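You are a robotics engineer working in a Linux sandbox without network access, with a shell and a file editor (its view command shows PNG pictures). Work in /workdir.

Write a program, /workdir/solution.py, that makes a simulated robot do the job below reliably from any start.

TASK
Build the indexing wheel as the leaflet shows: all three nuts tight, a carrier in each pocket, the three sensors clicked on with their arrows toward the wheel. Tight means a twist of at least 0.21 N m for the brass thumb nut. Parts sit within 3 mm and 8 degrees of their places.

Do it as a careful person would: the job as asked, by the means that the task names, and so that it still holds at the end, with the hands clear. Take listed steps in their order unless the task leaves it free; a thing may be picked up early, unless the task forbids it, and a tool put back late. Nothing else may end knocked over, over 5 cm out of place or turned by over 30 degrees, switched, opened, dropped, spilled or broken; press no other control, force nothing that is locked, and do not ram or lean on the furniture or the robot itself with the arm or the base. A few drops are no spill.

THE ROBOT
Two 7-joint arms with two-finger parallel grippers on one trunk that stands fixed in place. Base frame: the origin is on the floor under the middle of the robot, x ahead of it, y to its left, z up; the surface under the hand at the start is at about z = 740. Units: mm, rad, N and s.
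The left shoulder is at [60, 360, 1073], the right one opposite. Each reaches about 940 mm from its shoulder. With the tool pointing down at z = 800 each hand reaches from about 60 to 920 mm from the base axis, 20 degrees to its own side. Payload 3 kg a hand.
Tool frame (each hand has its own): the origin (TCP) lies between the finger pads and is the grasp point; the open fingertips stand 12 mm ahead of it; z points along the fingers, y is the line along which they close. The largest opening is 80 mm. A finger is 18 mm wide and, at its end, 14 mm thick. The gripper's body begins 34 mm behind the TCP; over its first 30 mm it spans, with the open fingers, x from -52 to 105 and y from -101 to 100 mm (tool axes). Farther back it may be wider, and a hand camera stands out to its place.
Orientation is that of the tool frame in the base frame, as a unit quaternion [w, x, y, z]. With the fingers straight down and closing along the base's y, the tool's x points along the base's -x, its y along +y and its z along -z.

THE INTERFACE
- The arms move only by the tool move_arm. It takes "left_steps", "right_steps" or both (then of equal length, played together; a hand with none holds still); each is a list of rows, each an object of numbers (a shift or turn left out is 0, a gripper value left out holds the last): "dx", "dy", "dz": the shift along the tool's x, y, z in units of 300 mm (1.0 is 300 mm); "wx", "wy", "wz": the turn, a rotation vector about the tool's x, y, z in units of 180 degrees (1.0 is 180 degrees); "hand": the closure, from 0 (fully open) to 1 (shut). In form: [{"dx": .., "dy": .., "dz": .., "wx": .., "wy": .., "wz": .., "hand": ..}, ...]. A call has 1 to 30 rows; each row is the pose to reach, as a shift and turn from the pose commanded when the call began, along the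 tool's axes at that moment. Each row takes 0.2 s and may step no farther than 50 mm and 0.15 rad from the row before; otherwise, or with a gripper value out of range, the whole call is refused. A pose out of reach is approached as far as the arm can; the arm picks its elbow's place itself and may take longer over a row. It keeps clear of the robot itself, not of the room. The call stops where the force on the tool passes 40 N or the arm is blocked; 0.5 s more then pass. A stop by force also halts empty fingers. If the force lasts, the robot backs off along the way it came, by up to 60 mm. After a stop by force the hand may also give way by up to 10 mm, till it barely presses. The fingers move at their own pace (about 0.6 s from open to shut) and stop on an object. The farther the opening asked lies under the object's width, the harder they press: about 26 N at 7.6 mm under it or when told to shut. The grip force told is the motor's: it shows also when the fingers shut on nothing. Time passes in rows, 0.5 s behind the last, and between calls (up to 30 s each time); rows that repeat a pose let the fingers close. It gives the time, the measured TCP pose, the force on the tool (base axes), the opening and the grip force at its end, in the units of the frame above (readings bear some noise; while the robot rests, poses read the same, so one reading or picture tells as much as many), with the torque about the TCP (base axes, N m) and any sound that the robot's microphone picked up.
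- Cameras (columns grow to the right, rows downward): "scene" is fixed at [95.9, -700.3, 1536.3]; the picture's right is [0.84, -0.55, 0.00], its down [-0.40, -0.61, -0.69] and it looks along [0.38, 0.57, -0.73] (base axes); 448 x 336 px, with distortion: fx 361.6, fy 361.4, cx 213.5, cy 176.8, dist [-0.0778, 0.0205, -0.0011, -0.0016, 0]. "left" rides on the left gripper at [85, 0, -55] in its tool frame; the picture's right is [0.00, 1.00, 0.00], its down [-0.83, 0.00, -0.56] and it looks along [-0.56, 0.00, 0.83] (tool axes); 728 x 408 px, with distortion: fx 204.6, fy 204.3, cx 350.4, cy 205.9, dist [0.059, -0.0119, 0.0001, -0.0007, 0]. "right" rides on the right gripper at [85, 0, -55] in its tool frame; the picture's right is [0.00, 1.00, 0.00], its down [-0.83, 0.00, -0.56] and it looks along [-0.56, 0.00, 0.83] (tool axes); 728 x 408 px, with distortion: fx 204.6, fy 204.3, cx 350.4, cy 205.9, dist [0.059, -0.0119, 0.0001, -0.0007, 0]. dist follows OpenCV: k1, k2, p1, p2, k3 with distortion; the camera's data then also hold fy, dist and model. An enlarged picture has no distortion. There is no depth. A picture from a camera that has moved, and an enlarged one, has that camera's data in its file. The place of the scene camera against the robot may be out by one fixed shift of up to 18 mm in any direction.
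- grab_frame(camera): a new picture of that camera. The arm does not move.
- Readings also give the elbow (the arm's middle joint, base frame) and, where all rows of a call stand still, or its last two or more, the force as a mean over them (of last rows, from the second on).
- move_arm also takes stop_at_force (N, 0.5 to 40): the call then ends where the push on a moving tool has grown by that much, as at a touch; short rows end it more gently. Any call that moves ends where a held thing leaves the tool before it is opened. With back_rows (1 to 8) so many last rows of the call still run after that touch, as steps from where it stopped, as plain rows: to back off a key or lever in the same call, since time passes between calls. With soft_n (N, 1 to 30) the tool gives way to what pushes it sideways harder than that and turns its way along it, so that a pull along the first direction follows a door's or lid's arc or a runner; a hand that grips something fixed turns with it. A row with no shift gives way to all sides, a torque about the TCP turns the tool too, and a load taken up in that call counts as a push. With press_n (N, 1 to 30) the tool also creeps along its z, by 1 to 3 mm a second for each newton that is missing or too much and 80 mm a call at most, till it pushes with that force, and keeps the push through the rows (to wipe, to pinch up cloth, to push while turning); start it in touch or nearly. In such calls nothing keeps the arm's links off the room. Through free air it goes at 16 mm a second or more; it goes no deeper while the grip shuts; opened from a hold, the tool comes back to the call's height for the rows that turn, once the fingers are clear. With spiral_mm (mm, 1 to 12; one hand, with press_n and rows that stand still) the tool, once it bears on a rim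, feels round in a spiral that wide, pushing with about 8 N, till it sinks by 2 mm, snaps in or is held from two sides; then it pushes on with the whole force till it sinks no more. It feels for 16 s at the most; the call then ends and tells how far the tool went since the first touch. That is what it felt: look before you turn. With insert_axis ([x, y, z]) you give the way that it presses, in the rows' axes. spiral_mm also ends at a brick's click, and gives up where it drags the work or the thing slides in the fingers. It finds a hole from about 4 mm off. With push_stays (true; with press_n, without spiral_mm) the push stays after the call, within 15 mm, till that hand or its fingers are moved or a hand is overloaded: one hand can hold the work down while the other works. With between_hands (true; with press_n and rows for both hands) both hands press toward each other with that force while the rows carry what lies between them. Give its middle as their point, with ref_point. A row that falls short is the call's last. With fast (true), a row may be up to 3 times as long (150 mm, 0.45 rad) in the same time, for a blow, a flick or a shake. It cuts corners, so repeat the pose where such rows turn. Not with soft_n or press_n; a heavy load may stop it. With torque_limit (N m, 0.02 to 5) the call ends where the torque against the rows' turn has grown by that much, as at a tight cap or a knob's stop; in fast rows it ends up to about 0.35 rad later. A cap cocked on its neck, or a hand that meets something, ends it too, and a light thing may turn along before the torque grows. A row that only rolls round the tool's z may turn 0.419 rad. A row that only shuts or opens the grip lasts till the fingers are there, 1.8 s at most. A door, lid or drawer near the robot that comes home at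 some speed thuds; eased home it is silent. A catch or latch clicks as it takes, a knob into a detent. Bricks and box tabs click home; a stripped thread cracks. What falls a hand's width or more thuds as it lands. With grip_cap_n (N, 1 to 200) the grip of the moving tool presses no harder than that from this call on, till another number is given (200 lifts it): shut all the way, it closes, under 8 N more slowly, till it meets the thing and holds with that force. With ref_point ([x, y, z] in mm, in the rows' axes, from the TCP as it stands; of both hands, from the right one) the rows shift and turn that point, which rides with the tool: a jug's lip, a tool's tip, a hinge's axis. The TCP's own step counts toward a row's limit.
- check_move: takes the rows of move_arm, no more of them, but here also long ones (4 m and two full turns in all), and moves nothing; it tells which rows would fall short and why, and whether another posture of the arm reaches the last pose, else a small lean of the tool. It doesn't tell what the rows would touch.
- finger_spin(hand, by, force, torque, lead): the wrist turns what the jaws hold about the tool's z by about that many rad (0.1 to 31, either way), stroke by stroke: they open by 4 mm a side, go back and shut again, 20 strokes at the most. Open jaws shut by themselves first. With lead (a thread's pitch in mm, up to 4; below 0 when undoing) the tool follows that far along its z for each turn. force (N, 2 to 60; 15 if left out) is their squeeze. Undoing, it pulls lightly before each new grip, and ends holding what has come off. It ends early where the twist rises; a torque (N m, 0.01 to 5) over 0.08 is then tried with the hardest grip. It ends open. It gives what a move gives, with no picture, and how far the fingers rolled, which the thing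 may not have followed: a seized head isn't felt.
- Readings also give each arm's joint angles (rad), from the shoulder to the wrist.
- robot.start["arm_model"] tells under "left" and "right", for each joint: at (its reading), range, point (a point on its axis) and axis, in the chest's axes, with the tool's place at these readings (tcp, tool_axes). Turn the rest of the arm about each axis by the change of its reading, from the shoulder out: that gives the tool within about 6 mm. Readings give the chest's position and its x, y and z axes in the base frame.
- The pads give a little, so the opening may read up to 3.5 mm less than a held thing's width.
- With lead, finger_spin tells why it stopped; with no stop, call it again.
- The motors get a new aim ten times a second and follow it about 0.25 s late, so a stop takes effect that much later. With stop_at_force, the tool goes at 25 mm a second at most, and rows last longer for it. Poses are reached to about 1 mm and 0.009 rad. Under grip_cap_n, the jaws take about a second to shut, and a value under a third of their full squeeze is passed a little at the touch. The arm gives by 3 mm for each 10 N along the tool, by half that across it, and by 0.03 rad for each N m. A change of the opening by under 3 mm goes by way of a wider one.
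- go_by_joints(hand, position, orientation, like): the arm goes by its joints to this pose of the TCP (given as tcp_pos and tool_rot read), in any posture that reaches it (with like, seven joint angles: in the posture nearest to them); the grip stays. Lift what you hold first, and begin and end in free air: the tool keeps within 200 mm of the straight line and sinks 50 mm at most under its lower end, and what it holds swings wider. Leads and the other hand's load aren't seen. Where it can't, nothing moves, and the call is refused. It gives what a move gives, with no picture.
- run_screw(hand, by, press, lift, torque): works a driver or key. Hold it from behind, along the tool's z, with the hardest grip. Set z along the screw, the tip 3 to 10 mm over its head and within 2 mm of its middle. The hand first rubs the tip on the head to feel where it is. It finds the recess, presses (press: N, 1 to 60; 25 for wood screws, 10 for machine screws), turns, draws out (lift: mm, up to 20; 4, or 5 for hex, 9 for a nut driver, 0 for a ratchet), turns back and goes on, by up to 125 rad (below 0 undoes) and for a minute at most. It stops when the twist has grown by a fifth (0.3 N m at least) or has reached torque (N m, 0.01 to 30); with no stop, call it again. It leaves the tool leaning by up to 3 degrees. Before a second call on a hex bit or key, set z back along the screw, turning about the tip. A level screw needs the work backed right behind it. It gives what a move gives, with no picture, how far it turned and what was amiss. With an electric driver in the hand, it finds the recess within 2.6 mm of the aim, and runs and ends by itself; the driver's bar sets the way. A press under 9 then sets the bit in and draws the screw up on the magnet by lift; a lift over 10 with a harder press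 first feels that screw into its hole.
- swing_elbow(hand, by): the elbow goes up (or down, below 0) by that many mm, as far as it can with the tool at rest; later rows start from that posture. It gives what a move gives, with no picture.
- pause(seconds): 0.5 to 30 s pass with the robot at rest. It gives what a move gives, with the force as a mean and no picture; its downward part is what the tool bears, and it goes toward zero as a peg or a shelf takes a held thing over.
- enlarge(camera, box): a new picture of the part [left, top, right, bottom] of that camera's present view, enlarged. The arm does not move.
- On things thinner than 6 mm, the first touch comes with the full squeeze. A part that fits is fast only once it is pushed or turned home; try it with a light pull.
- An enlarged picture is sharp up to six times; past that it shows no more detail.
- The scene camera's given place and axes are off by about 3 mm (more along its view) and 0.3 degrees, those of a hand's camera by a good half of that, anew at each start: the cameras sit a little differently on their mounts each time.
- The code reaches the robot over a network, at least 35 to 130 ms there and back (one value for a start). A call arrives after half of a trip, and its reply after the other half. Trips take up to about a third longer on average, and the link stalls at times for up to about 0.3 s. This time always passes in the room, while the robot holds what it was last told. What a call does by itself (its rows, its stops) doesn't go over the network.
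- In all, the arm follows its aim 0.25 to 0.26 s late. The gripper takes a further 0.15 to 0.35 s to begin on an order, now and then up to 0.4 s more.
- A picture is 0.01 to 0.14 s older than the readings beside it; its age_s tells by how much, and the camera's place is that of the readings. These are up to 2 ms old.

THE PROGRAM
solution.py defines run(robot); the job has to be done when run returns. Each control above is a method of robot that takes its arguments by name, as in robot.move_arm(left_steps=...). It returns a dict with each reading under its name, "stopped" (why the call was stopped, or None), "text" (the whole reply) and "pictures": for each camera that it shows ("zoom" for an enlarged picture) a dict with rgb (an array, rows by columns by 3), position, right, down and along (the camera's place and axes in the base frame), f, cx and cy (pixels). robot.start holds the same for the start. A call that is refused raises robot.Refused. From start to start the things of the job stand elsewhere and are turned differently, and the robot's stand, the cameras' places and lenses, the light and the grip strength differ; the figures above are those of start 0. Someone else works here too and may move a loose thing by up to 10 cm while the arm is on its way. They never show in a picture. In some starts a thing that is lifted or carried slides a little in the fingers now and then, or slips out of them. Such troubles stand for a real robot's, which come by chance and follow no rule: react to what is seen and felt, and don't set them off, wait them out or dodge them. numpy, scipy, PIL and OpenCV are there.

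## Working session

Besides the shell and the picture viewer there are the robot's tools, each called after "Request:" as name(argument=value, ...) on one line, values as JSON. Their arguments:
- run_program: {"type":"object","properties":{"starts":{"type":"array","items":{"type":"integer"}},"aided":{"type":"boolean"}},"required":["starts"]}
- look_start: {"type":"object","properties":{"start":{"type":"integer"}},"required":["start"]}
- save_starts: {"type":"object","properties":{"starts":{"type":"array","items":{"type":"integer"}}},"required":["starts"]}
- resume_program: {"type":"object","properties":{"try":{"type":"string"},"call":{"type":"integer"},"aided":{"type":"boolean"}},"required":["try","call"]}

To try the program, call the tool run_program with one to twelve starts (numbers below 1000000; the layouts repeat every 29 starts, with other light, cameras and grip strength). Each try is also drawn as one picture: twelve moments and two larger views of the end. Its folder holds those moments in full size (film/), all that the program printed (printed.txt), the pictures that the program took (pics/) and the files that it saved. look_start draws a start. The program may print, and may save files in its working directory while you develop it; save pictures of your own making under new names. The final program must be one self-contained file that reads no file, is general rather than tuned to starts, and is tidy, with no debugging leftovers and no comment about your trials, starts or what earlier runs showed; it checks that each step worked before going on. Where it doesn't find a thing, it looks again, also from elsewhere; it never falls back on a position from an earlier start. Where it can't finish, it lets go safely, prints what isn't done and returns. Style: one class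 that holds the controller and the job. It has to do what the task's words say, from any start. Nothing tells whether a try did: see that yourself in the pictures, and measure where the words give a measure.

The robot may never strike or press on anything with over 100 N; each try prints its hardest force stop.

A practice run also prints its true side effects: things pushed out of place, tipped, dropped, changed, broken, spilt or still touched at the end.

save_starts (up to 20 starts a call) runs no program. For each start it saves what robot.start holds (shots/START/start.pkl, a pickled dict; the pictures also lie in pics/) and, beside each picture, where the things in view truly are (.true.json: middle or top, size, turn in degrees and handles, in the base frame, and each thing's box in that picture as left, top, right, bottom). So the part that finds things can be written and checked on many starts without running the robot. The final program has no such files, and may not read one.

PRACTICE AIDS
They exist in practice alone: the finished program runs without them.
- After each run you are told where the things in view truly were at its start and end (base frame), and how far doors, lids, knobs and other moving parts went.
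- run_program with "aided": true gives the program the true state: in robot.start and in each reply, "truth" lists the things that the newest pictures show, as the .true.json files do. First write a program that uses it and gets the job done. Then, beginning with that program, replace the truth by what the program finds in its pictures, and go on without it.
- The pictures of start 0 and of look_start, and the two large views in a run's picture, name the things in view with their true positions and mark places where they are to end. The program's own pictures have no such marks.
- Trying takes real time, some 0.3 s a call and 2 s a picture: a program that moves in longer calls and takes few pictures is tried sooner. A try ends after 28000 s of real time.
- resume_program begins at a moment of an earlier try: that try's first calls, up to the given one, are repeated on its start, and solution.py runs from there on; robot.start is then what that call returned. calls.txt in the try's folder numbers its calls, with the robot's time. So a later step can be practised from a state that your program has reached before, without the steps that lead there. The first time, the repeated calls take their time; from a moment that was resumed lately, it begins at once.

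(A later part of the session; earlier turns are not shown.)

```bash
cd /workdir && cat src/e_builder.py
```

```text
# ---------------------------------------------------------------- the controller and the job

class Builder:
    def __init__(self, robot):
        self.robot = robot
        self.reading = dict(robot.start)
        self.lens = {hand: dict(f=picture["f"], centre=(picture["cx"], picture["cy"]),
                                size=np.array(picture["rgb"].shape[1::-1]))
                     for hand, picture in robot.start["pictures"].items()}
        self.mount = dict.fromkeys(SIDE, CAMERA_MOUNT)
        self.plate = {}          # its pose as each hand measures it
        self.leaflet = None
        self.sides = None        # y of the table's right and left edge
        self.fixed = None        # points on everything that stands fast
        self.loose = []          # (kind, pose) of the parts on the table
        self.fitted = []         # (kind, pose) of the parts on the plate
        self.working = None      # the hand that isn't parked

    # ------------------------------------------------------------------------------ moving

    def call(self, control, **arguments):
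        reply = getattr(self.robot, control)(**arguments)
        self.reading.update(reply)
        self.record(control, arguments, reply)  #dev
        return reply

    def tool(self, hand):
        w, x, y, z = self.reading[f"{hand}_tool_rot"]
        turn = Rotation.from_quat([x, y, z, w]).as_rotvec()
        return nudged(np.eye(4), self.reading[f"{hand}_tcp_pos"], turn)

    def width(self, hand):
        return self.reading[f"{hand}_width"]

    def play(self, hand, poses, opening=None, **options):
        """Takes the tool through the poses; tells whether it got there without being stopped."""
        for first in range(0, len(poses), 22):
            start, rows = self.tool(hand), []
            for target in poses[first:first + 22]:
                row = np.r_[apply(np.linalg.inv(start), target[:3, 3]) / 300,
                            turn_between(start, target) / np.pi]
                rows.append(dict(zip(("dx", "dy", "dz", "wx", "wy", "wz"), row.tolist())))
            if opening is not None:
                rows[0]["hand"] = float(np.clip(1 - opening / FULL_OPENING, 0, 1))
            if self.call("move_arm", **{f"{hand}_steps": rows}, **options)["stopped"]:
                return False
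        return True

    def move(self, hand, *corners, step=45, **options):
        """Moves along straight lines."""
        poses, start = [], self.tool(hand)
        for corner in corners:
            if corner is corners[-1] or not np.allclose(start, corner, atol=0.01):
                poses += [eased(hand, target) for target in between(hand, start, corner, step)]
                start = corner
        rows = []
        for before, target in zip([self.tool(hand)] + poses, poses):
            sharp = np.linalg.norm(turn_between(before, target)) > 0.145
            rows += between(hand, before, target, step) if sharp else [target]
        return self.play(hand, rows, **options)

    def travel(self, hand, target, hang=FINGERTIP, **options):
        """Goes up, across and down, and turns only where the hand has room all round."""
        height = self.plate[hand][2, 3] + 88 + hang
        over = [raised(end, max(0, height - end[2, 3])) for end in (self.tool(hand), target)]
        clear = [end.copy() for end in over]
        for end in clear:
            end[0, 3] = min(end[0, 3], self.leaflet[0, 3] - 70 + (end[2, 3] - 890) / 2)
            end[1, 3] = np.clip(end[1, 3], self.sides[0] + 160, self.sides[1] - 160)
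        return self.move(hand, over[0], *clear, over[1], target, **options)

    def go_by_joints(self, hand, target, like):
        x, y, z, w = Rotation.from_matrix(target[:3, :3]).as_quat().tolist()
        self.call("go_by_joints", hand=hand, position=target[:3, 3].tolist(),
                  orientation=[w, x, y, z], like=[float(angle) for angle in like])

    def tuck_elbow(self, hand):
        """Keeps the elbow from standing out to the side, where there may be a wall."""
        if SIDE[hand] * (self.reading[f"{hand}_elbow"][1] - SHOULDER[hand][1]) > 25:
            joints = np.add(self.reading[f"{hand}_joint angles"], (0.4, 0, -0.4, 0, 0, 0, 0))
            self.go_by_joints(hand, self.tool(hand), joints)
            self.note("tuck", self.reading[f"{hand}_elbow"], self.reading[f"{hand}_joint angles"], joints)  #dev

    def grip(self, hand, opening):
        """Opens or shuts the fingers with the tool at rest, and gives the width that results."""
        self.play(hand, [self.tool(hand)], opening)
        return self.width(hand)

    def park(self, hand):
        tool = self.tool(hand)
        self.move(hand, raised(tool, max(0, 1060 - tool[2, 3])))
        self.go_by_joints(hand, tool_pose((620, SIDE[hand] * 350, 1220)), (0, 0, 0, 1.7, 0, 1.45, 0))

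    def use(self, hand):
        if self.working not in (None, hand):
            self.park(self.working)
        self.working = hand

    # ----------------------------------------------------------------------------- looking

    def look(self, hand, box):
        self.call("pause", seconds=0.5)
        picture = self.call("enlarge", camera=hand, box=[int(side) for side in box])["pictures"]["zoom"]
        tool = self.tool(hand)
        view = dict(camera=tool @ self.mount[hand], tool=tool, opening=self.width(hand),
                    f=picture["f"], centre=np.array([picture["cx"], picture["cy"]]),
                    log=cv2.GaussianBlur(np.log(picture["rgb"] + np.float32(25)), (0, 0), 0.7))
        self.record_view(hand, view)  #dev
        return view

    def look_at(self, hand, points, margin):
        """An enlarged view of the points, with a margin in mm around them."""
        lens = self.lens[hand]
        camera = self.tool(hand) @ self.mount[hand]
        pixels = project(dict(lens, camera=camera), points)
        margin *= lens["f"] / np.linalg.norm(points.mean(0) - camera[:3, 3])
        full = lens["size"]
        size = full * np.clip(((np.ptp(pixels, axis=0) + 2 * margin) / full).max(), 1 / 6, 1)
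        corner = np.clip((pixels.min(0) + pixels.max(0) - size) / 2, 0, full - size)
        return self.look(hand, [*corner, *(corner + size)])

    def hidden(self, view, points):
        return (behind(view, points, self.plate["right"], *PLATE_HALF)
                | behind(view, points, self.leaflet @ LEAFLET_SHEET, *LEAFLET_HALF))

    def find_plate(self):
        """The plate's rough pose, and the wide view that shows it."""
        rim = outline(16, (rectangle(*PLATE_HALF), 0))
        places = lattice(np.arange(330, 750, 3), np.arange(-180, 180, 3), [TABLE_Z + PLATE_HEIGHT])
        for x, y in ((430, 0), (560, -40), (480, 80)):
            self.move("right", tool_pose((x, y, 1060), 0, 0.15))
            view = self.look("right", (0, 0, 728, 408))
            yaws = np.arange(-7, 8) * 0.035
            scores = np.array([sweep(view, apply(pose(yaw=yaw), rim), places, 1.2) for yaw in yaws])
            turn, place = np.unravel_index(scores.argmax(), scores.shape)
            self.note("plate", scores.max(), places[place])  #dev
            if scores.max() > 0.55:
                return pose(places[place], yaws[turn]), view
        raise RuntimeError("the plate is nowhere to be seen")

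    def calibrate(self, hand, plate):
        """Measures the plate's pose and the seat of the hand's camera from views all round."""
        views = []
        for yaw, lean, aside in ((0, 0.5, -70), (0, 0, 70), (1.57, 0, 0), (2.9, 0, 0),
                                 (2.9, 0.5, 0), (1.57, 0.45, 0)):
            yaw *= -SIDE[hand]
            spot = (35, SIDE[hand] * aside, 150) if lean else (15, SIDE[hand] * aside, 165)
            self.move(hand, tool_pose(apply(pose(plate[:3, 3], yaw), spot), yaw, lean))
            views.append(self.look_at(hand, apply(plate, PLATE_EDGES[:, 0]), 8))

        def fitted(x):
            return nudged(plate, x[:3], (0, 0, x[3])), nudged(CAMERA_MOUNT, x[4:7], x[7:])

        def scene(x):
            place, mount = fitted(x)
            seats = [dict(view, camera=view["tool"] @ mount) for view in views]
            return [(view, plate_edges(place, view)) for view in seats]

        x, share = align(scene, [5, 5, 5, 0.03] + [3] * 3 + [0.006] * 3, (14, 10, 7, 5, 3, 2, 2))
        self.note("cal", hand, fitted(x)[0][:3, 3], x[3] * 1000, x[4:7], x[7:] * 1000, share)  #dev
        if share < 0.5:
            raise RuntimeError("the plate doesn't look as the leaflet shows it")
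        self.plate[hand], self.mount[hand] = fitted(x)

    def scan(self, hand):
        """Views from above of this hand's half of the table."""
        self.use(hand)
        lanes = {"right": ((-140, 0), (-90, -250), (60, -270), (220, -290), (330, -310)),
                 "left": ((190, 0), (290, 290), (160, 270), (10, 240), (-130, 180))}[hand]
        views = []
        for lane in lanes:
            ray = self.plate[hand][:2, 3] + lane - SHOULDER[hand][:2]
            ray *= np.clip(np.linalg.norm(ray), 250, 700) / np.linalg.norm(ray)
            tool = self.tool(hand)
            self.move(hand, raised(tool, max(0, 1015 - tool[2, 3])),
                      tool_pose((*(SHOULDER[hand][:2] + ray), 1025), 0, 0.3), opening=FULL_OPENING)
            views.append(self.look(hand, (130, 10, 570, 256)))
        return views

    def find_surroundings(self, views):
        """Finds the leaflet behind the plate and the two sides of the table."""
        def agreement(edges, places):
            seen = [in_sight(view, edges[:, 0] + places.mean(0)) for view in views]
            return sum((sweep(view, edges[part], places, 1.5) * part.sum()
                        for view, part in zip(views, seen) if part.sum() > 5), np.zeros(len(places)))

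        x, y = self.plate["right"][:2, 3]
        places = lattice(x + np.arange(150, 300, 3), y + np.arange(-90, 90, 3), [TABLE_Z])
        yaws = np.arange(-10, 11) * 0.02
        scores = np.array([agreement(apply(pose(yaw=yaw), LEAFLET_EDGES[::2]), places)
                           for yaw in yaws])
        turn, place = np.unravel_index(scores.argmax(), scores.shape)
        self.leaflet = pose(places[place], yaws[turn])
        line = strokes(level([(-200, 0), (400, 0)], 0), 10)
        self.sides = []
        for side in (-1, 1):
            places = lattice([x], side * np.arange(440, 720, 2), [TABLE_Z])
            scores = agreement(line, places)
            self.sides.append(places[scores.argmax() if scores.max() > 20 else -1, 1] + 10 * side)
        self.fixed = fixtures(self.plate["right"], self.leaflet, self.sides)
        self.note("around", self.leaflet[:2, 3] - (x, y), yaws[turn], self.sides)  #dev

    def take_stock(self, views):
        """Renews the list of loose parts wherever these views show the table."""
        x = self.plate["right"][0, 3]
        places = lattice(x + np.arange(-250, 400, 1.5), np.arange(*self.sides, 1.5), [TABLE_Z])
        kinds = dict.fromkeys(step[0] for step in STEPS[len(self.fitted):])
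        found = find_parts(views, kinds, places, self.hidden)
        for kind, place in self.loose:
            face = apply(place, KINDS[kind]["face"])
            shown = any((in_sight(view, face) & ~self.hidden(view, face)).all() for view in views)
            if not shown and all(distance(place, other) > 17 for _, other in found):
                found.append((kind, place))
        self.loose = found
        self.note("stock", len(found), [(k, p[:2, 3].round().tolist()) for k, p in found])  #dev

    def survey(self):
        self.park("left")
        self.use("right")
        plate, view = self.find_plate()
        views = []
        for hand in ("right", "left"):
            self.use(hand)
            self.calibrate(hand, plate)
            views += self.scan(hand)
        self.find_surroundings(views + [view])
        self.take_stock(views)

    def look_around(self, hand, spot):
        """Takes stock of the table around a spot."""
        self.travel(hand, tool_pose((max(spot[0], 300), np.clip(spot[1], -380, 360), 960), 0, 0.3),
                    opening=FULL_OPENING)
        self.take_stock([self.look_at(hand, level(arc(140, spot[:2], corners=9), TABLE_Z), 10)])

    # ---------------------------------------------------------------------------- planning

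    def obstacles(self, near, without=None):
        points = [self.fixed] + [apply(place, np.vstack(KINDS[kind]["solids"]))
                                 for kind, place in self.loose + self.fitted if place is not without]
        points = np.vstack(points)
        reach = np.linalg.norm(points[:, :2] - near[:2, 3], axis=1)
        return points[reach < max(210, reach.min() + 1)]

    def effort(self, hand, tool, opening, obstacles):
        """How awkward a pose is for the arm and how near it comes to things; inf if it won't do."""
        roll = abs(wrist_roll(hand, tool))
        if roll > 2.6 or overreach(hand, tool) or overreach(hand, raised(tool, 12)):
            return np.inf
        gaps = clearances(tool, opening, obstacles)
        if gaps.min() < 1.2:
            return np.inf
        radius = np.linalg.norm(tool[:2, 3] - SHOULDER[hand][:2])
        return (np.maximum(0, 1 - gaps / 15) ** 2).sum() * 6 + 0.1 * roll ** 2 + radius / 250

    def plan(self, kind, part, goals, leans):
        """The easiest (effort, hand, grip, width, goal) that takes the part to one of the goals."""
        model = KINDS[kind]
        at_part, at_goal = self.obstacles(part, part), self.obstacles(goals[0], part)
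        picks = []
        for hand, (spot, yaw, width), lean in itertools.product(SIDE, model["grips"], leans):
            height = model["fingertips"] + FINGERTIP * np.cos(lean) + 9 * np.sin(abs(lean))
            grip = tool_pose((*spot, height), yaw, lean)
            effort = self.effort(hand, part @ grip, width + 12, at_part) + 4 * abs(lean)
            picks.append((effort + 0.4 * (hand != self.working), hand, grip, width))
        best = (np.inf,)
        for effort, hand, grip, width in sorted(picks, key=lambda pick: pick[0]):
            if effort + 1.5 >= best[0]:
                break
            for goal in goals:
                turn = abs(wrist_roll(hand, goal @ grip) - wrist_roll(hand, part @ grip))
                total = effort + self.effort(hand, goal @ grip, width + 5, at_goal) + 0.1 * turn
                if total < best[0]:
                    best = (total, hand, grip, width, goal)
        return best

    def goals(self, kind, place, slide):
        """The poses, alike to the eye, in which the part may be let go over its place."""
        yaws = np.radians(np.arange(0, 360, KINDS[kind]["period"] or 15))
        return [self.plate["right"] @ place @ pose((0, 0, slide), yaw) for yaw in yaws]

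    def free_spots(self, part):
        """Poses at the roomiest spot of the table on the part's side of the plate."""
        x, y = self.plate["right"][:2, 3]
        side = np.sign(part[1, 3] - y)
        spots = lattice(np.arange(420, x + 90, 15), y + side * np.arange(170, 380, 15), [TABLE_Z])
        room = [np.linalg.norm(self.obstacles(pose(spot), part)[:, :2] - spot[:2], axis=1).min()
                for spot in spots]
        return [pose(spots[np.argmax(room)], yaw) for yaw in np.radians(range(0, 360, 15))]

    # ---------------------------------------------------------------------------- handling

    def pick(self, hand, kind, part, grip, width):
        """Grips the part where it now stands. Gives its pose in the tool's frame, or None."""
        model = KINDS[kind]
        self.use(hand)
        self.travel(hand, raised(part @ grip, 55), opening=width + 12)
        self.tuck_elbow(hand)
        view = self.look_at(hand, apply(part, model["edges"][:, 0]), 14)
        found, share = refine([view], kind, part, 3)
        self.note("pick", kind, hand, part[:2, 3], found[:2, 3] - part[:2, 3], share)  #dev
        if share < 0.6 or distance(found, part) > 8:
            return None
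        target = found @ grip
        self.move(hand, raised(target, model["height"] - model["fingertips"] + 6), step=20)
        if self.move(hand, target, step=4, stop_at_force=6):
            tool = self.tool(hand)
            held = self.grip(hand, 0)
            self.note("grip", held, width, tool[:3, 3] - target[:3, 3])  #dev
            if width - 7 < held < width + 2:
                self.loose = [entry for entry in self.loose if entry[1] is not part]
                hold = np.linalg.inv(tool) @ found
                hold[1, 3] = 0
                return hold
            self.grip(hand, width + 12)
        return None

    def measure_hold(self, hand, kind, hold):
        """The part's pose in the tool's frame as the camera now sees it, or None."""
        edges = KINDS[kind]["edges"]
        view = self.look_at(hand, apply(self.tool(hand) @ hold, edges[:, 0]), 8)
        scale = view["f"] / 100
        spin = 0.02 if KINDS[kind]["period"] else 1e-6
        x, share = align(lambda x: [(view, apply(view["tool"] @ nudged(hold, x[:3], x[3:]), edges))],
                         (1, 0.3, 1, 0.01, 0.03, spin), np.geomspace(2 * scale, 1.5 + scale / 6, 6))
        self.note("hold", x[:3], x[3:] * 1000, share, keep=(kind, hold))  #dev
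        return nudged(hold, x[:3], x[3:]) if share > 0.5 else None

    def lower(self, hand, target, clear):
        """Feels down to the target from `clear` mm over it; gives how far short it stopped."""
        self.move(hand, raised(target, clear + 2), step=4, stop_at_force=4)
        self.note("above", self.tool(hand)[:3, 3] - raised(target, clear + 2)[:3, 3])  #dev
        if self.move(hand, raised(target, max(clear - 8, 0)), step=1.5, stop_at_force=6):
            self.move(hand, raised(target, -0.8), step=3.5, stop_at_force=7)
        short = self.tool(hand)[2, 3] - target[2, 3]
        self.note("lower", self.tool(hand)[:3, 3] - target[:3, 3], self.reading[f"{hand}_contact_force"], self.reading["stopped"])  #dev
        return short

    def release(self, hand):
        self.grip(hand, self.width(hand) + 9)

    def withdraw(self, hand):
        tool = self.tool(hand)
        self.move(hand, raised(tool, max(45, self.plate[hand][2, 3] + 100 - tool[2, 3])), step=20)

    def inspect(self, hand, kind, place):
        view = self.look_at(hand, apply(place, KINDS[kind]["edges"][:, 0]), 12)
        found, share = refine([view], kind, place, 2)
        self.note("inspect", found[:2, 3] - place[:2, 3], turn_between(place, found)[2], share, keep=(kind, place))  #dev
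        return share > 0.5 and distance(found, place) < 2.5

    def tighten(self, hand, target):
        height = self.tool(hand)[2, 3] - target[2, 3]
        for _ in range(9):
            reply = self.call("finger_spin", hand=hand, by=31, force=15, torque=0.3, lead=1.25)
            self.note("spin", height, self.tool(hand)[:3, 3] - target[:3, 3], reply["stopped"], remarks(reply), [k for k in reply if not k.startswith(("left", "right"))])  #dev
            if reply["stopped"]:
                return
            height = max(0, height - float(re.search(r"rolled: ([-\d.]+)", reply["text"])[1]) * 1.25 / (2 * np.pi))
            self.move(hand, tool_pose(raised(target, height)[:3, 3], heading(self.tool(hand))), step=2, stop_at_force=5)

    def relay(self, kind, part):
        """Sets a part that can't be gripped upright down where there is room."""
        plan = self.plan(kind, part, self.free_spots(part), np.arange(-3, 4) * 0.15)
        if plan[0] == np.inf:
            raise RuntimeError(f"no hand can get at the {kind}")
        _, hand, grip, width, goal = plan
        self.note("relay", kind, hand, plan[0], goal[:2, 3], np.arccos(-grip[2, 2]))  #dev
        hold = self.pick(hand, kind, part, grip, width)
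        if hold is not None:
            target = goal @ np.linalg.inv(hold)
            if self.travel(hand, raised(target, 12), hang=grip[2, 3]):
                self.lower(hand, target, 6)
            self.release(hand)
        self.look_around(hand, self.tool(hand)[:3, 3])

    def fit(self, kind, place, entry, slide):
        """One attempt at a step of the leaflet; tells whether it worked."""
        parts = [part for other, part in self.loose if other == kind]
        if not parts:
            self.take_stock(self.scan("right") + self.scan("left"))
            return False
        goals = self.goals(kind, place, slide)
        plan, part = min(((self.plan(kind, part, goals, [0]), part) for part in parts),
                         key=lambda option: option[0][0])
        if plan[0] == np.inf:
            self.relay(kind, part)
            return False
        _, hand, grip, width, goal = plan
        goal = self.plate[hand] @ np.linalg.inv(self.plate["right"]) @ goal
        self.note("plan", kind, hand, plan[0], heading(part @ grip), heading(goal @ grip))  #dev
        hold = self.pick(hand, kind, part, grip, width)
        if hold is None:
            self.look_around(hand, part[:3, 3])
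            return False
        clear = self.plate[hand][2, 3] + entry - goal[2, 3]
        if not self.travel(hand, raised(goal @ grip, clear + 14), hang=grip[2, 3]):
            self.note("LOST", self.reading["stopped"], self.tool(hand)[:3, 3])  #dev
            self.look(hand, (0, 0, 728, 408))  #dev
            self.look_around(hand, self.tool(hand)[:3, 3])
            return False
        seen = self.measure_hold(hand, kind, hold)
        if seen is None:
            self.note("UNSEEN")  #dev
            self.look(hand, (150, 150, 570, 386))  #dev
        else:
            hold = seen
        target = goal @ np.linalg.inv(hold)
        if kind == "nut":
            target = tool_pose(target[:3, 3], heading(target))
        short = self.lower(hand, target, clear)
        if kind == "nut":
            self.tighten(hand, target)
        elif kind in ("sensor", "scanner"):
            self.move(hand, raised(target, -6), step=1, stop_at_force=25)
            self.note("press", self.tool(hand)[:3, 3] - target[:3, 3], self.reading[f"{hand}_contact_force"], remarks(self.reading))  #dev
        elif short > 1.5:
            self.play(hand, [self.tool(hand)] * 2, press_n=8, spiral_mm=3)
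            self.note("SPIRAL", self.tool(hand)[:3, 3] - target[:3, 3], self.reading[f"{hand}_contact_force"], remarks(self.reading))  #dev
        if kind in ("sensor", "scanner"):  #dev
            self.move(hand, raised(self.tool(hand), 6), step=1, stop_at_force=3)  #dev
            self.note("pull", self.tool(hand)[:3, 3] - target[:3, 3], self.reading[f"{hand}_contact_force"], remarks(self.reading))  #dev
            self.move(hand, raised(target, -6), step=1, stop_at_force=25)  #dev
            self.note("press", self.tool(hand)[:3, 3] - target[:3, 3], self.reading[f"{hand}_contact_force"], remarks(self.reading))  #dev
        if kind != "nut":
            self.measure_hold(hand, kind, hold)
            self.release(hand)
        self.withdraw(hand)
        seat = raised(goal, (self.plate[hand] @ place)[2, 3] - goal[2, 3])
        self.inspect(hand, kind, seat)
        self.fitted.append((kind, seat))
        return True

    def build(self):
        if self.fixed is None:  #dev
            self.survey()  #dev
        for step in STEPS[len(self.fitted):]:
            self.snapshot()  #dev
            if not any(self.fit(*step) for _ in range(4)):
                raise RuntimeError(f"the {step[0]} would not go on")
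        self.park(self.working)


def run(robot):
    Builder(robot).build()
```

```bash
cd /workdir && for f in dev/build.py dev/tail.py dev/lg.py dev/calls.py dev/n.sh dev/p1.py dev/stats.py dev/x1.py; do echo "#### $f"; cat $f; done; ls; ls runs 2>/dev/null | head -50
```

```text
#### dev/build.py
"""build.py [final] [stop=N] [resume=RUN:STEP] [exp=file]"""
import sys,glob,pickle,base64,re
opt=dict((a.split('=')+[1])[:2] for a in sys.argv[1:])
src=''.join(open(f).read() for f in sorted(glob.glob('/workdir/src/*.py')))
if 'final' in opt:
    src=''.join(l for l in src.splitlines(True) if not l.rstrip().endswith('#dev'))
    src=re.sub(r'#final ?','',src)
else:
    res=None
    if 'resume' in opt:
        r,k=opt['resume'].split(':'); c,st=pickle.load(open(f'/workdir/runs/{r}/log.pkl','rb'))['snaps'][int(k)]
        res=base64.b64encode(pickle.dumps(st)).decode(); print('resume at call',c)
    src+=f"\nSTOP_AT={opt.get('stop')}\nRESUME={res!r}\n"+open('/workdir/dev/tail.py').read()
    if 'exp' in opt: src+=open(opt['exp']).read()
open(opt.get('out','/workdir/solution.py'),'w').write(src)
compile(src,'s','exec'); print(len(src.splitlines()),'lines')
#### dev/tail.py


import pickle, time, traceback, base64, copy
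np.set_printoptions(precision=2, suppress=True, linewidth=200)
LOG = dict(calls=[], views=[], notes=[], snaps={}, keep=[])
STATE_KEYS = None
def remarks(reply):
    return " | ".join(l for l in reply["text"].split("\n") if l and not re.match(r"(t:|left_|right_|chest |stopped:|(left|right) joints allow)", l))
def _record(self, control, arguments, reply):
    LOG["calls"].append((control, {k: (len(v) if k.endswith("steps") else v) for k, v in arguments.items()},
                         {k: v for k, v in reply.items() if k not in ("pictures", "text")}, remarks(reply)))
    r = remarks(reply)
    if control == "move_arm" and ("reach" in r or "thud" in r or "leant" in r or (reply["stopped"] and "stop_at_force" not in arguments and "press_n" not in arguments)):
        self.note("REMARK", reply["stopped"], r[:300])
def _record_view(self, hand, view):
    LOG["views"].append(dict({k: v for k, v in view.items() if k != "log"}, hand=hand, call=len(LOG["calls"])))
def _note(self, *a, keep=None):
    s = " ".join(f"{x:.2f}" if isinstance(x, float) else str(x) for x in a)
    LOG["notes"].append(f"c{len(LOG['calls'])} v{len(LOG['views'])-1} t{self.reading['t']:.0f} #{len(self.fitted)} {s}")
    if keep is not None: LOG["keep"].append((a[0], len(LOG["views"]) - 1, keep))
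def _snapshot(self):
    LOG["snaps"][len(self.fitted)] = (len(LOG["calls"]), copy.deepcopy({k: v for k, v in vars(self).items() if k not in ("robot",)}))
    if STOP_AT is not None and len(self.fitted) >= STOP_AT: raise KeyboardInterrupt
Builder.record, Builder.record_view, Builder.note, Builder.snapshot = _record, _record_view, _note, _snapshot
def run(robot):
    t = time.time()
    if RESUME:
        b = Builder.__new__(Builder); vars(b).update(pickle.loads(base64.b64decode(RESUME))); b.robot = robot
        b.reading.update(robot.start)
    else:
        b = Builder(robot)
    try:
        EXPERIMENT(b) if "EXPERIMENT" in globals() else b.build()
    except KeyboardInterrupt:
        pass
    except BaseException:
        b.note("CRASH", traceback.format_exc()); print(traceback.format_exc()[-300:])
    for v in LOG["snaps"].values(): v[1]["reading"].pop("pictures", None)
    pickle.dump(LOG, open("log.pkl", "wb"))
    open("notes.txt", "w").write("\n".join(LOG["notes"]) + "\n")
    print("fitted", len(b.fitted), "sim", round(b.reading["t"]), "real", round(time.time() - t), [n.split()[3] + n.split()[4] for n in LOG["notes"] if n.split()[4].isupper()][:20])
#### dev/lg.py
import sys,pickle,glob,os; sys.path.insert(0,'/workdir')
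exec(''.join(open(f).read() for f in sorted(glob.glob('/workdir/src/*.py'))))
np.set_printoptions(precision=2,suppress=True,linewidth=200)
def load(run): 
    L=pickle.load(open(f'/workdir/runs/{run}/log.pkl','rb')); L['files']=sorted(glob.glob(f'/workdir/runs/{run}/pics/*_zoom.png')); return L
def view(L,i):
    v=dict(L['views'][i]); rgb=cv2.imread(L['files'][i])[:,:,::-1] if 'jpg' not in v else cv2.imdecode(v['jpg'],1)
    v['rgb']=rgb; v['log']=cv2.GaussianBlur(np.log(rgb+np.float32(25)),(0,0),.7); return v
def draw(v,edges=None,label=''):
    im=v['rgb'][:,:,::-1].copy()
    if edges is not None:
        for p,s in zip(project(v,edges[:,0]),in_sight(v,edges[:,0])): cv2.circle(im,tuple(np.rint(p*8).astype(int).tolist()),10,(0,255,0) if s else (0,0,255),-1,cv2.LINE_AA,3)
    cv2.putText(im,label,(3,24),0,.9,(0,255,255),2); return im
def tile(ims,cols,sc,out='/workdir/v/a.png'):
    ims=[cv2.resize(i,(int(728*sc),int(409*sc)),interpolation=cv2.INTER_AREA) for i in ims]
    ims+=[ims[0]*0]*(-len(ims)%cols)
    cv2.imwrite(out,np.vstack([np.hstack(ims[i:i+cols]) for i in range(0,len(ims),cols)]))
if __name__=='__main__':
    ims=[]
    for a in sys.argv[3:]:
        if 'start' in a: L=load(a); r=a
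        else: ims.append(draw(view(L,int(a)),label=r[9:]+':'+a))
    tile(ims,int(sys.argv[1]),float(sys.argv[2]))
#### dev/calls.py
import sys,pickle,numpy as np
np.set_printoptions(precision=2,suppress=True,linewidth=200)
L=pickle.load(open(f'runs/{sys.argv[1]}/log.pkl','rb')); h=sys.argv[2]
last=None
for i in range(int(sys.argv[3]),min(int(sys.argv[4]),len(L['calls']))+1):
    c,a,r,t=L['calls'][i-1]
    if c=='enlarge' or h+'_tcp_pos' not in r: continue
    if len(sys.argv)>5 and last is not None and np.linalg.norm(np.subtract(r[h+'_tcp_pos'],last))<float(sys.argv[5]): continue
    last=r[h+'_tcp_pos']
    print(i,c[:4],a.get(h+'_steps',''),r[h+'_tcp_pos'],np.array(r[h+'_joint angles']),np.round(r[h+'_elbow']),r[h+'_width'],(r['stopped'] or '')[:40])
#### dev/n.sh
#!/bin/bash
# n.sh run pattern
grep -E "$2" runs/$1/notes.txt | sed -E 's/stopped in row ([0-9]+) \((left|right) hand\):/@\1/g; s/the force on the tool changed by as much as was asked; the commanded pose now lies on the row.s line, as far along as the tool got/TOUCH/g; s/; the commanded pose is now the measured one//g; s/ t[0-9]+ / /; s/\[.stopped.*$//; s/ +/ /g' | cut -c1-${3:-190}
#### dev/p1.py
import sys,time,json,glob; sys.path.insert(0,'.'); sys.path.insert(0,'dev')
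from solution import *
from stats import T
def kind_of(n): return [k for k in KINDS if k in n][0]
for s,px in {0:450,7:500,12:600,20:550}.items():
    b=Builder.__new__(Builder); P=pose((px,20,785.7)); b.plate=dict(left=P,right=P); b.leaflet=pose((px+195,20,740)); b.sides=[-666,545]
    b.fixed=fixtures(P,b.leaflet,b.sides); b.fitted=[]; b.working='left'
    b.loose=[(kind_of(t['name']),pose((*t['centre'][:2],740),np.radians(t['yaw'])*bool(KINDS[kind_of(t['name'])]['period']))) for t in T[s]]
    t0=time.time(); o=[]
    for kind,place,_,entry in STEPS:
        parts=[p for k,p in b.loose if k==kind] or [pose((px,-520,740),.3)]
        plan,part=min(((b.plan(kind,p,b.goals(kind,place,entry),[0]),p) for p in parts),key=lambda o:o[0][0])
        if plan[0]==np.inf:
            r=b.plan(kind,part,b.free_spots(part),np.arange(-3,4)*.15); o.append(f'{kind}:RELAY{r[0]:.1f}')
        else:
            _,h,g,w,G=plan
            o.append(f'{kind}:{h[0]}{plan[0]:.1f}/{heading(G@g):.1f}/{clearances(G@g,w+5,b.obstacles(G)).min():.0f}')
        b.loose=[e for e in b.loose if e[1] is not part]; b.fitted.append((kind,P@place))
    print(s,round(time.time()-t0),' '.join(o))
#### dev/stats.py
import json,glob,collections,numpy as np
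S=collections.defaultdict(set); P=collections.defaultdict(list); T={}
for s in range(29):
    th={}
    for f in glob.glob(f'shots/{s}/pics/*.true.json'):
        for t in json.load(open(f))['things']:
            th[(t['name'],tuple(t['centre']))]=t
    T[s]=list(th.values())
    for t in th.values():
        S[t['name']].add((tuple(t['size']),tuple(t['foot_top_z']),t['tilt'],tuple(t))); P[t['name']].append(t['centre'])
if __name__=='__main__':
  for n in S:
    p=np.array(P[n]); print(n,S[n],len(p),p.min(0),p.max(0))
  import itertools
  G=[]
  for s in T:
    for a,b in itertools.combinations(T[s],2):
        if 'rail' in a['name']+b['name']: continue
        d=np.linalg.norm(np.subtract(a['centre'],b['centre'])[:2])
        G.append((round(d-a['size'][0]/2-b['size'][0]/2,1),s,a['name'],b['name']))
  print(sorted(G)[:8])
#### dev/x1.py

def EXPERIMENT(b):
    b.park('left')
    h='right'
    b.move(h,tool_pose((450,60,950),1.3))
    b.call('pause',seconds=1)
    T0=b.tool(h); cmd=np.zeros(3)
    def go(rows,**o):
        nonlocal cmd
        b.call('move_arm',right_steps=[dict(dx=r[0]/300,dy=r[1]/300,dz=r[2]/300) for r in rows],**o)
        cmd=cmd+rows[-1]
        T=b.tool(h); b.note('m',len(rows),rows[-1],apply(np.linalg.inv(T0),T[:3,3])-cmd,(turn_between(T0,T)*1000).round(),b.reading['right_elbow'],o)
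    def pause():
        b.call('pause',seconds=1); T=b.tool(h); b.note('p',apply(np.linalg.inv(T0),T[:3,3])-cmd,(turn_between(T0,T)*1000).round(),b.reading['right_elbow'])
    pause()
    for _ in range(6): go([(0.3,0,0)])
    pause()
    for _ in range(4): go([(0,0,1.5)])
    pause()
    for _ in range(4): go([(0,0,3)])
    pause()
    for s in (1,-1,1,-1): go([(s*2,0,0)])
    for s in (1,-1,1,-1): go([(0,s*2,0)])
    for s in (1,1): go([(0,0,1.5*k) for k in range(1,8)],stop_at_force=4)
    pause()
    for s in (-1,1,-1,1): go([(0,0,s*3*k) for k in range(1,8)]); pause()
    go([(0,0,0)]*4); go([(0,0,0)]*4)
    for s in (1,-1): 
        go([(s*40*k,0,0) for k in range(1,3)]); pause(); go([(0,0,3)]); go([(0,0,3)])
dev
pics
runs
shots
solution.py
src
start0
v
002_start1
004_start1
005_start1
006_start1
007_start1
008_start19
009_start0
009_start10
009_start12
009_start14
009_start20
009_start7
010_start0
010_start12
010_start7
011_start0
012_start0
012_start1
012_start10
012_start12
012_start2
012_start20
012_start21
012_start26
012_start3
012_start4
012_start5
012_start7
```

View /workdir/start0/pics/000_scene.png

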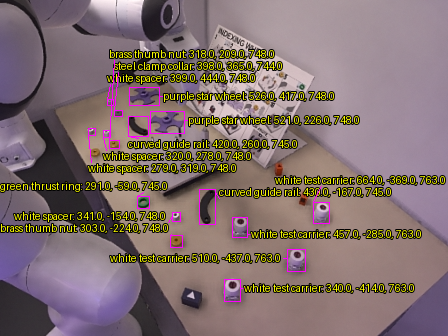

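```bash
cd /workdir && ls runs/012_start0 runs/012_start0/film && dev/n.sh 012_start0 '.' 170 | head -150
```

```text
runs/012_start0:
calls.txt
film
film.png
log.pkl
notes.txt
pics
printed.txt
solution.py

runs/012_start0/film:
00_0s.png
01_21s.png
02_49s.png
03_78s.png
04_133s.png
05_170s.png
06_219s.png
07_276s.png
08_550s.png
09_772s.png
10_1027s.png
11_1245s.png
c5 v0 #0 plate 0.81 [447. 18. 785.7]
c23 v6 #0 cal right [450.11 19.9 786.11] -0.76 [-1.94 1.78 -0.69] [-1.47 2.37 0.11] 0.95
c58 v17 #0 cal left [450.02 20.05 786.28] 3.65 [-2. 1.28 0.96] [ 0.53 -3.05 1.7 ] 0.97
c73 v22 #0 around [192. 45.] 0.08 [np.float64(-680.0), np.float64(552.0)]
c73 v22 #0 stock 20 [('carrier', [339.0, -414.0]), ('carrier', [664.0, -369.0]), ('wheel', [526.0, 417.0]), ('spacer', [319.0, 278.0]), ('carrier', [456.0, -285.0]), ('sp
c73 v22 #0 plan spacer left 7.35 1.05 0.00
c75 v22 #0 tuck [167.7, 380.4, 1382.3] [-0.063, 0.089, -0.157, 2.875, 0.073, 0.183, 0.757] [ 0.05 0.09 -0.3 2.88 -0.05 0.18 0.84]
c77 v23 #0 pick spacer left [398.62 444.21] [1.11 0.64] 0.95
c80 v23 #0 grip 16.30 17.92 [-0.23 -0.24 0.5 ]
c83 v24 #0 hold [ 0.47 0.35 -0.59] [ 1.87 -1.69 0. ] 1.00
c84 v24 #0 above [0.2 0.78 0.5 ]
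c86 v24 #0 lower [ 0.4 -0.52 0.3 ] [-0.4, 0.4, 1.2] @8 TOUCH
c88 v25 #0 hold [ 0.27 0.01 -0.22] [-0.26 0.37 0. ] 0.81
c92 v26 #0 inspect [ 0.4 -0.39] 0.00 0.68
c92 v26 #1 plan spacer right 6.99 1.05 1.05
c97 v27 #1 pick spacer right [ 340.34 -153.68] [0.33 0.45] 0.97
c100 v27 #1 grip 17.10 17.92 [-0.17 -0.46 -0.1 ]
c103 v28 #1 hold [ 0.08 0.03 -0.5 ] [ 0.67 3.34 -0. ] 0.98
c104 v28 #1 above [-0.22 -0.16 -0.21]
c106 v28 #1 lower [0.18 0.04 0.19] [-0.7, 0.1, 2.6] None
c108 v29 #1 hold [-0.13 0.06 0. ] [-1.32 -1.63 0. ] 0.84
c112 v30 #1 inspect [ 0.04 -0.47] 0.00 0.73
c112 v30 #2 plan spacer right 9.45 1.83 1.31
c115 v31 #2 pick spacer right [319.25 277.68] [0.32 0.69] 0.90
c118 v31 #2 grip 17.00 17.92 [ 0.02 -0.06 0.5 ]
c121 v32 #2 hold [-0.09 0.11 -0.21] [0.37 2.25 0. ] 0.95
c122 v32 #2 above [ 0.05 -0.11 -0.29]
c124 v32 #2 lower [ 0.15 -0.11 -0.19] [-0.9, 0.3, 2.0] None
c126 v33 #2 hold [-0.01 -0.01 -0.03] [ 1.44 -3.07 0. ] 0.80
c130 v34 #2 inspect [-0.26 -0.11] -0.00 0.75
c130 v34 #3 plan spacer right 9.68 1.83 1.31
c133 v35 #3 pick spacer right [278.83 318.78] [0.01 0.83] 0.89
c136 v35 #3 grip 17.00 17.92 [ 0.85 0.28 -0.2 ]
c139 v36 #3 hold [ 0.22 0.02 -0.21] [-0.15 4.37 0. ] 0.98
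c140 v36 #3 above [ 0.69 -0.17 -0.3 ]
c142 v36 #3 lower [-0.81 0.63 0.2 ] [-0.8, -0.4, 3.3] None
c144 v37 #3 hold [ 0.14 -0. -0.09] [-0.12 1.44 -0. ] 0.71
c148 v38 #3 inspect [-1.04 0.29] 0.00 0.73
c148 v38 #4 plan rail left 8.51 -1.51 -3.14
c153 v39 #4 pick rail left [412.17 259.52] [ 0.64 -0.01] 0.91
c156 v39 #4 grip 22.50 22 [-0.01 -0.52 0.2 ]
c159 v40 #4 hold [-0.17 -0.21 -0.84] [-1.98 -0.02 -2.18] 0.94
c160 v40 #4 above [0.22 0.63 0.16]
c162 v40 #4 lower [ 0.22 -1.17 -0.84] [0.7, 0.6, -1.0] None
c164 v41 #4 hold [-0.01 0.02 0.02] [-2.38 0.25 0.89] 0.94
c168 v42 #4 inspect [ 0.28 -1.15] -0.00 0.92
c168 v42 #5 plan rail right 12.76 0.85 3.14
c173 v43 #5 pick rail right [ 424.02 -161.93] [0.85 0.08] 0.95
c176 v43 #5 grip 22.20 22 [ 0.73 -0.04 0.7 ]
c180 v44 #5 hold [-0.34 0.45 0.03] [ 2.7 -0.56 -4.54] 0.92
c181 v44 #5 above [ 0.67 -0.26 -0.53]
c183 v44 #5 lower [-0.03 0.04 -1.23] [-0.6, -0.4, -0.2] None
c185 v45 #5 hold [0.13 0.01 0.02] [ 3.21 3.75 -0.72] 0.87
c189 v46 #5 inspect [0.1 0.14] -0.00 0.90
c189 v46 #6 plan nut left 8.81 -0.58 -1.31
c194 v47 #6 pick nut left [317.63 208.29] [0.94 0.57] 0.85
c197 v47 #6 grip 29.40 29 [0.23 0.45 0.6 ]
c200 v48 #6 hold [ 0.94 0.33 -0.88] [ 6.34 -1.79 -34.53] 0.98
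c201 v48 #6 above [ 0.15 -0.3 1.59]
c202 v48 #6 lower [ 0.15 -0.3 8.29] [0.2, 0.9, -1.1] @8 TOUCH
c203 v48 #6 spin 8.29 [-0.55 0.9 6.29] None fingers rolled: 19.024 | strokes: 7 
c205 v48 #6 spin 4.51 [-0.15 0.7 1.69] None fingers rolled: 15.708 | strokes: 6 
c207 v48 #6 spin 1.38 [-0.25 0.3 0.89] the twist at the wrist rose to the torque asked for fingers rolled: 3.892 | strokes: 5 
c210 v49 #6 inspect [-0.12 -0.81] 0.13 0.77
c210 v49 #7 plan nut left 9.29 -1.81 -1.31
c213 v50 #7 pick nut left [ 302.64 -223.83] [ 0.59 -1.04] 0.94
c216 v50 #7 grip 28.20 29 [0.78 0.47 0.2 ]
c219 v51 #7 hold [ 0.72 0.41 -1.25] [-4.26 -7.41 1.28] 0.97
c220 v51 #7 above [ 0.19 -0.33 0.46]
c221 v51 #7 lower [ 0.59 -0.23 8.36] [0.1, 0.1, 0.3] @7 TOUCH
c222 v51 #7 spin 8.36 [0.19 0.07 4.56] None fingers rolled: 19.199 | strokes: 7 
c224 v51 #7 spin 4.54 [0.19 0.47 1.96] None fingers rolled: 15.708 | strokes: 6 
c226 v51 #7 spin 1.42 [-0.61 -0.13 1.06] the twist at the wrist rose to the torque asked for fingers rolled: 3.211 | strokes: 5 
c229 v52 #7 inspect [-0.43 -0.06] 0.14 0.79
c229 v52 #8 plan ring right 9.11 0.26 1.57
c234 v53 #8 pick ring right [290.27 -58.97] [0.89 0.31] 1.00
c237 v53 #8 grip 32.60 33.80 [ 0.14 -0.53 0.8 ]
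c240 v54 #8 hold [ 0.61 0.11 -0.22] [-0.85 -1.23 0. ] 0.98
c241 v54 #8 above [-0.4 -0.02 -0.19]
c243 v54 #8 lower [-0.2 0.08 -0.79] [-0.7, -0.2, -0.6] None
c245 v55 #8 hold [ 0.29 0.02 -0.16] [-1.56 4.45 0. ] 0.82
c249 v56 #8 inspect [-0.31 0.12] 0.00 0.84
c249 v56 #9 plan wheel left 9.33 -0.92 -1.57
c254 v57 #9 pick wheel left [525.59 417.13] [ 1.09 -0.57] 0.87
c257 v57 #9 grip 31.10 32 [0.22 0.84 0.9 ]
c260 v58 #9 hold [ 0.48 0.36 -0.76] [-0.46 2.4 -1.44] 0.93
c261 v58 #9 above [ 1.15 0.34 -0.22]
c263 v58 #9 lower [-0.25 0.04 -1.12] [-0.2, -0.4, -1.0] None
c265 v59 #9 hold [ 0.01 0.01 -0.02] [-0.4 -1.32 -0.41] 0.80
c269 v60 #9 inspect [-0.56 -0.27] 0.00 0.84
c269 v60 #10 plan wheel left 6.53 -1.39 -1.31
c272 v61 #10 pick wheel left [520.86 226.31] [ 0.55 -0.35] 0.93
c275 v61 #10 grip 30.80 32 [-0.61 -0.06 0.7 ]
c278 v62 #10 hold [ 0.35 0.32 -0.62] [-0.33 0.11 -1.04] 0.93
c279 v62 #10 above [ 0.1 -0.08 -0.47]
c281 v62 #10 lower [-0.1 0.12 0.23] [-0.7, -0.3, 0.2] @10 TOUCH
c283 v63 #10 hold [ 0.08 0. -0.02] [ 0.46 4.81 -4.02] 0.90
c287 v64 #10 inspect [-0.39 0. ] 0.01 0.94
c287 v64 #11 plan collar left 13.29 -0.79 -1.57
c290 v65 #11 pick collar left [397.27 365.38] [ 1.28 -0.36] 0.97
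c293 v65 #11 grip 25.50 27.90 [ 0.55 -1.02 -0.1 ]
c296 v66 #11 hold [ 0.76 0.31 -0.93] [ 6.34 14.92 0. ] 1.00
c297 v66 #11 above [-0.44 -0.37 -0.78]
c299 v66 #11 lower [-0.34 -0.57 0.32] [0.9, -0.1, 0.6] @5 TOUCH
c301 v67 #11 hold [ 0.05 0.01 -0.04] [ 0.3 0.01 -0. ] 0.85
c305 v68 #11 inspect [ 0.05 -0.14] 0.00 0.83
c305 v68 #12 plan nut right 10.43 1.82 1.31
c310 v69 #12 pick nut right [251.23 205. ] [0. 0.83] 0.79
c313 v69 #12 grip 28.40 29 [ 0.37 -0.43 0.2 ]
c316 v70 #12 hold [0.21 0.06 0.09] [ 1.74 -4.08 62.73] 0.85
c317 v70 #12 above [-0.73 -0.15 -0.89]
c318 v70 #12 lower [-0.83 0.45 7.41] [-2.3, 2.0, 0.3] @7 TOUCH
c319 v70 #12 spin 7.41 [-0.63 -0.25 4.01] None fingers rolled: 17.977 | strokes: 7 
c321 v70 #12 spin 3.83 [-0.63 -0.05 0.11] None fingers rolled: 16.406 | strokes: 6 
c323 v70 #12 spin 0.57 [-1.03 0.15 -0.59] the twist at the wrist rose to the torque asked for fingers rolled: 4.73 | strokes: 4 
c326 v71 #12 inspect [-1.24 -0.02] -0.10 0.85
c326 v71 #13 plan carrier right 10.06 0.52 0.52
c329 v72 #13 pick carrier right [ 456.38 -284.68] [0.64 0.03] 0.73
c332 v72 #13 grip 31.60 31.80 [-0.02 0.65 -0.2 ]
c335 v73 #13 hold [-0.05 0.07 0.21] [ 3.41 4.1 -0. ] 0.76
c336 v73 #13 above [-0.39 -0.35 -0.32]
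c338 v73 #13 lower [ 0.11 0.35 -0.22] [0.0, -0.1, 2.4] None
c340 v74 #13 hold [ 0.21 -0. -0.03] [ 0.42 3.72 -0. ] 0.76
c344 v75 #13 inspect [-0.7 -0.26] -0.00 0.65
c344 v75 #14 plan carrier right 10.10 1.05 2.09
c347 v76 #14 pick carrier right [ 509.86 -437.45] [0.51 0.21] 0.78
c350 v76 #14 grip 31.60 31.80 [ 0.03 0.44 -0.4 ]
c351 v76 #14 REMARK @12 the held thing left the tool heard: thud | @12 the held thing left the tool
c351 v76 #14 LOST @12 the held thing left the tool [ 473.2 -126.6 919.7]
c356 v78 #14 stock 6 [('carrier', [491.0, -298.0]), ('carrier', [339.0, -414.0]), ('carrier', [664.0, -369.0]), ('sensor', [680.0, -178.0]), ('scanner', [254.0, -378.0]),
c356 v78 #14 plan carrier right 10.02 1.31 2.09
c359 v79 #14 pick carrier right [ 491.26 -298.04] [ 0.1 -0.21] 0.79
c362 v79 #14 grip 31.80 31.80 [0.04 0.85 0.3 ]
c365 v80 #14 hold [-0.21 0.03 -0.06] [ 1.89 5.78 -0. ] 0.74
c366 v80 #14 above [ 0.74 -0.44 1.25]
c368 v80 #14 lower [-0.36 0.46 2.15] [0.3, 0.0, 0.2] @7 TOUCH
c369 v80 #14 SPIRAL [-1.56 2.56 0.55] [-1.8, -1.9, 8.5] the right tool went since the first touch: [-1.4, 1.6, -1.6]
c371 v81 #14 hold [0.48 0.24 0.7 ] [-5.81 13.13 0. ] 0.74
c375 v82 #14 inspect [-1.29 2.05] 0.00 0.70
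c375 v82 #15 plan carrier right 10.89 1.31 2.36
c378 v83 #15 pick carrier right [ 663.51 -369.23] [0.22 0.62] 0.78
c381 v83 #15 grip 32.00 31.80 [-0.73 -0.49 -0.3 ]
c384 v84 #15 hold [0.15 0.02 0.24] [-1.58 1.38 -0. ] 0.78
c385 v84 #15 above [-0.64 0.66 0.56]
c387 v84 #15 lower [ 0.06 0.36 -0.34] [-0.8, 0.5, 2.3] None
c389 v85 #15 hold [-0.18 0.05 -0.05] [-0.97 -3.72 0. ] 0.75
c393 v86 #15 inspect [0.22 0.3 ] 0.00 0.68
c393 v86 #16 relay carrier right 3.34 [ 450. -285.1] 0.15
c396 v87 #16 pick carrier right [ 339.01 -413.85] [ 0.47 -0.11] 0.81
c399 v87 #16 grip 32.00 31.80 [-0.08 -0.24 -0.21]
```

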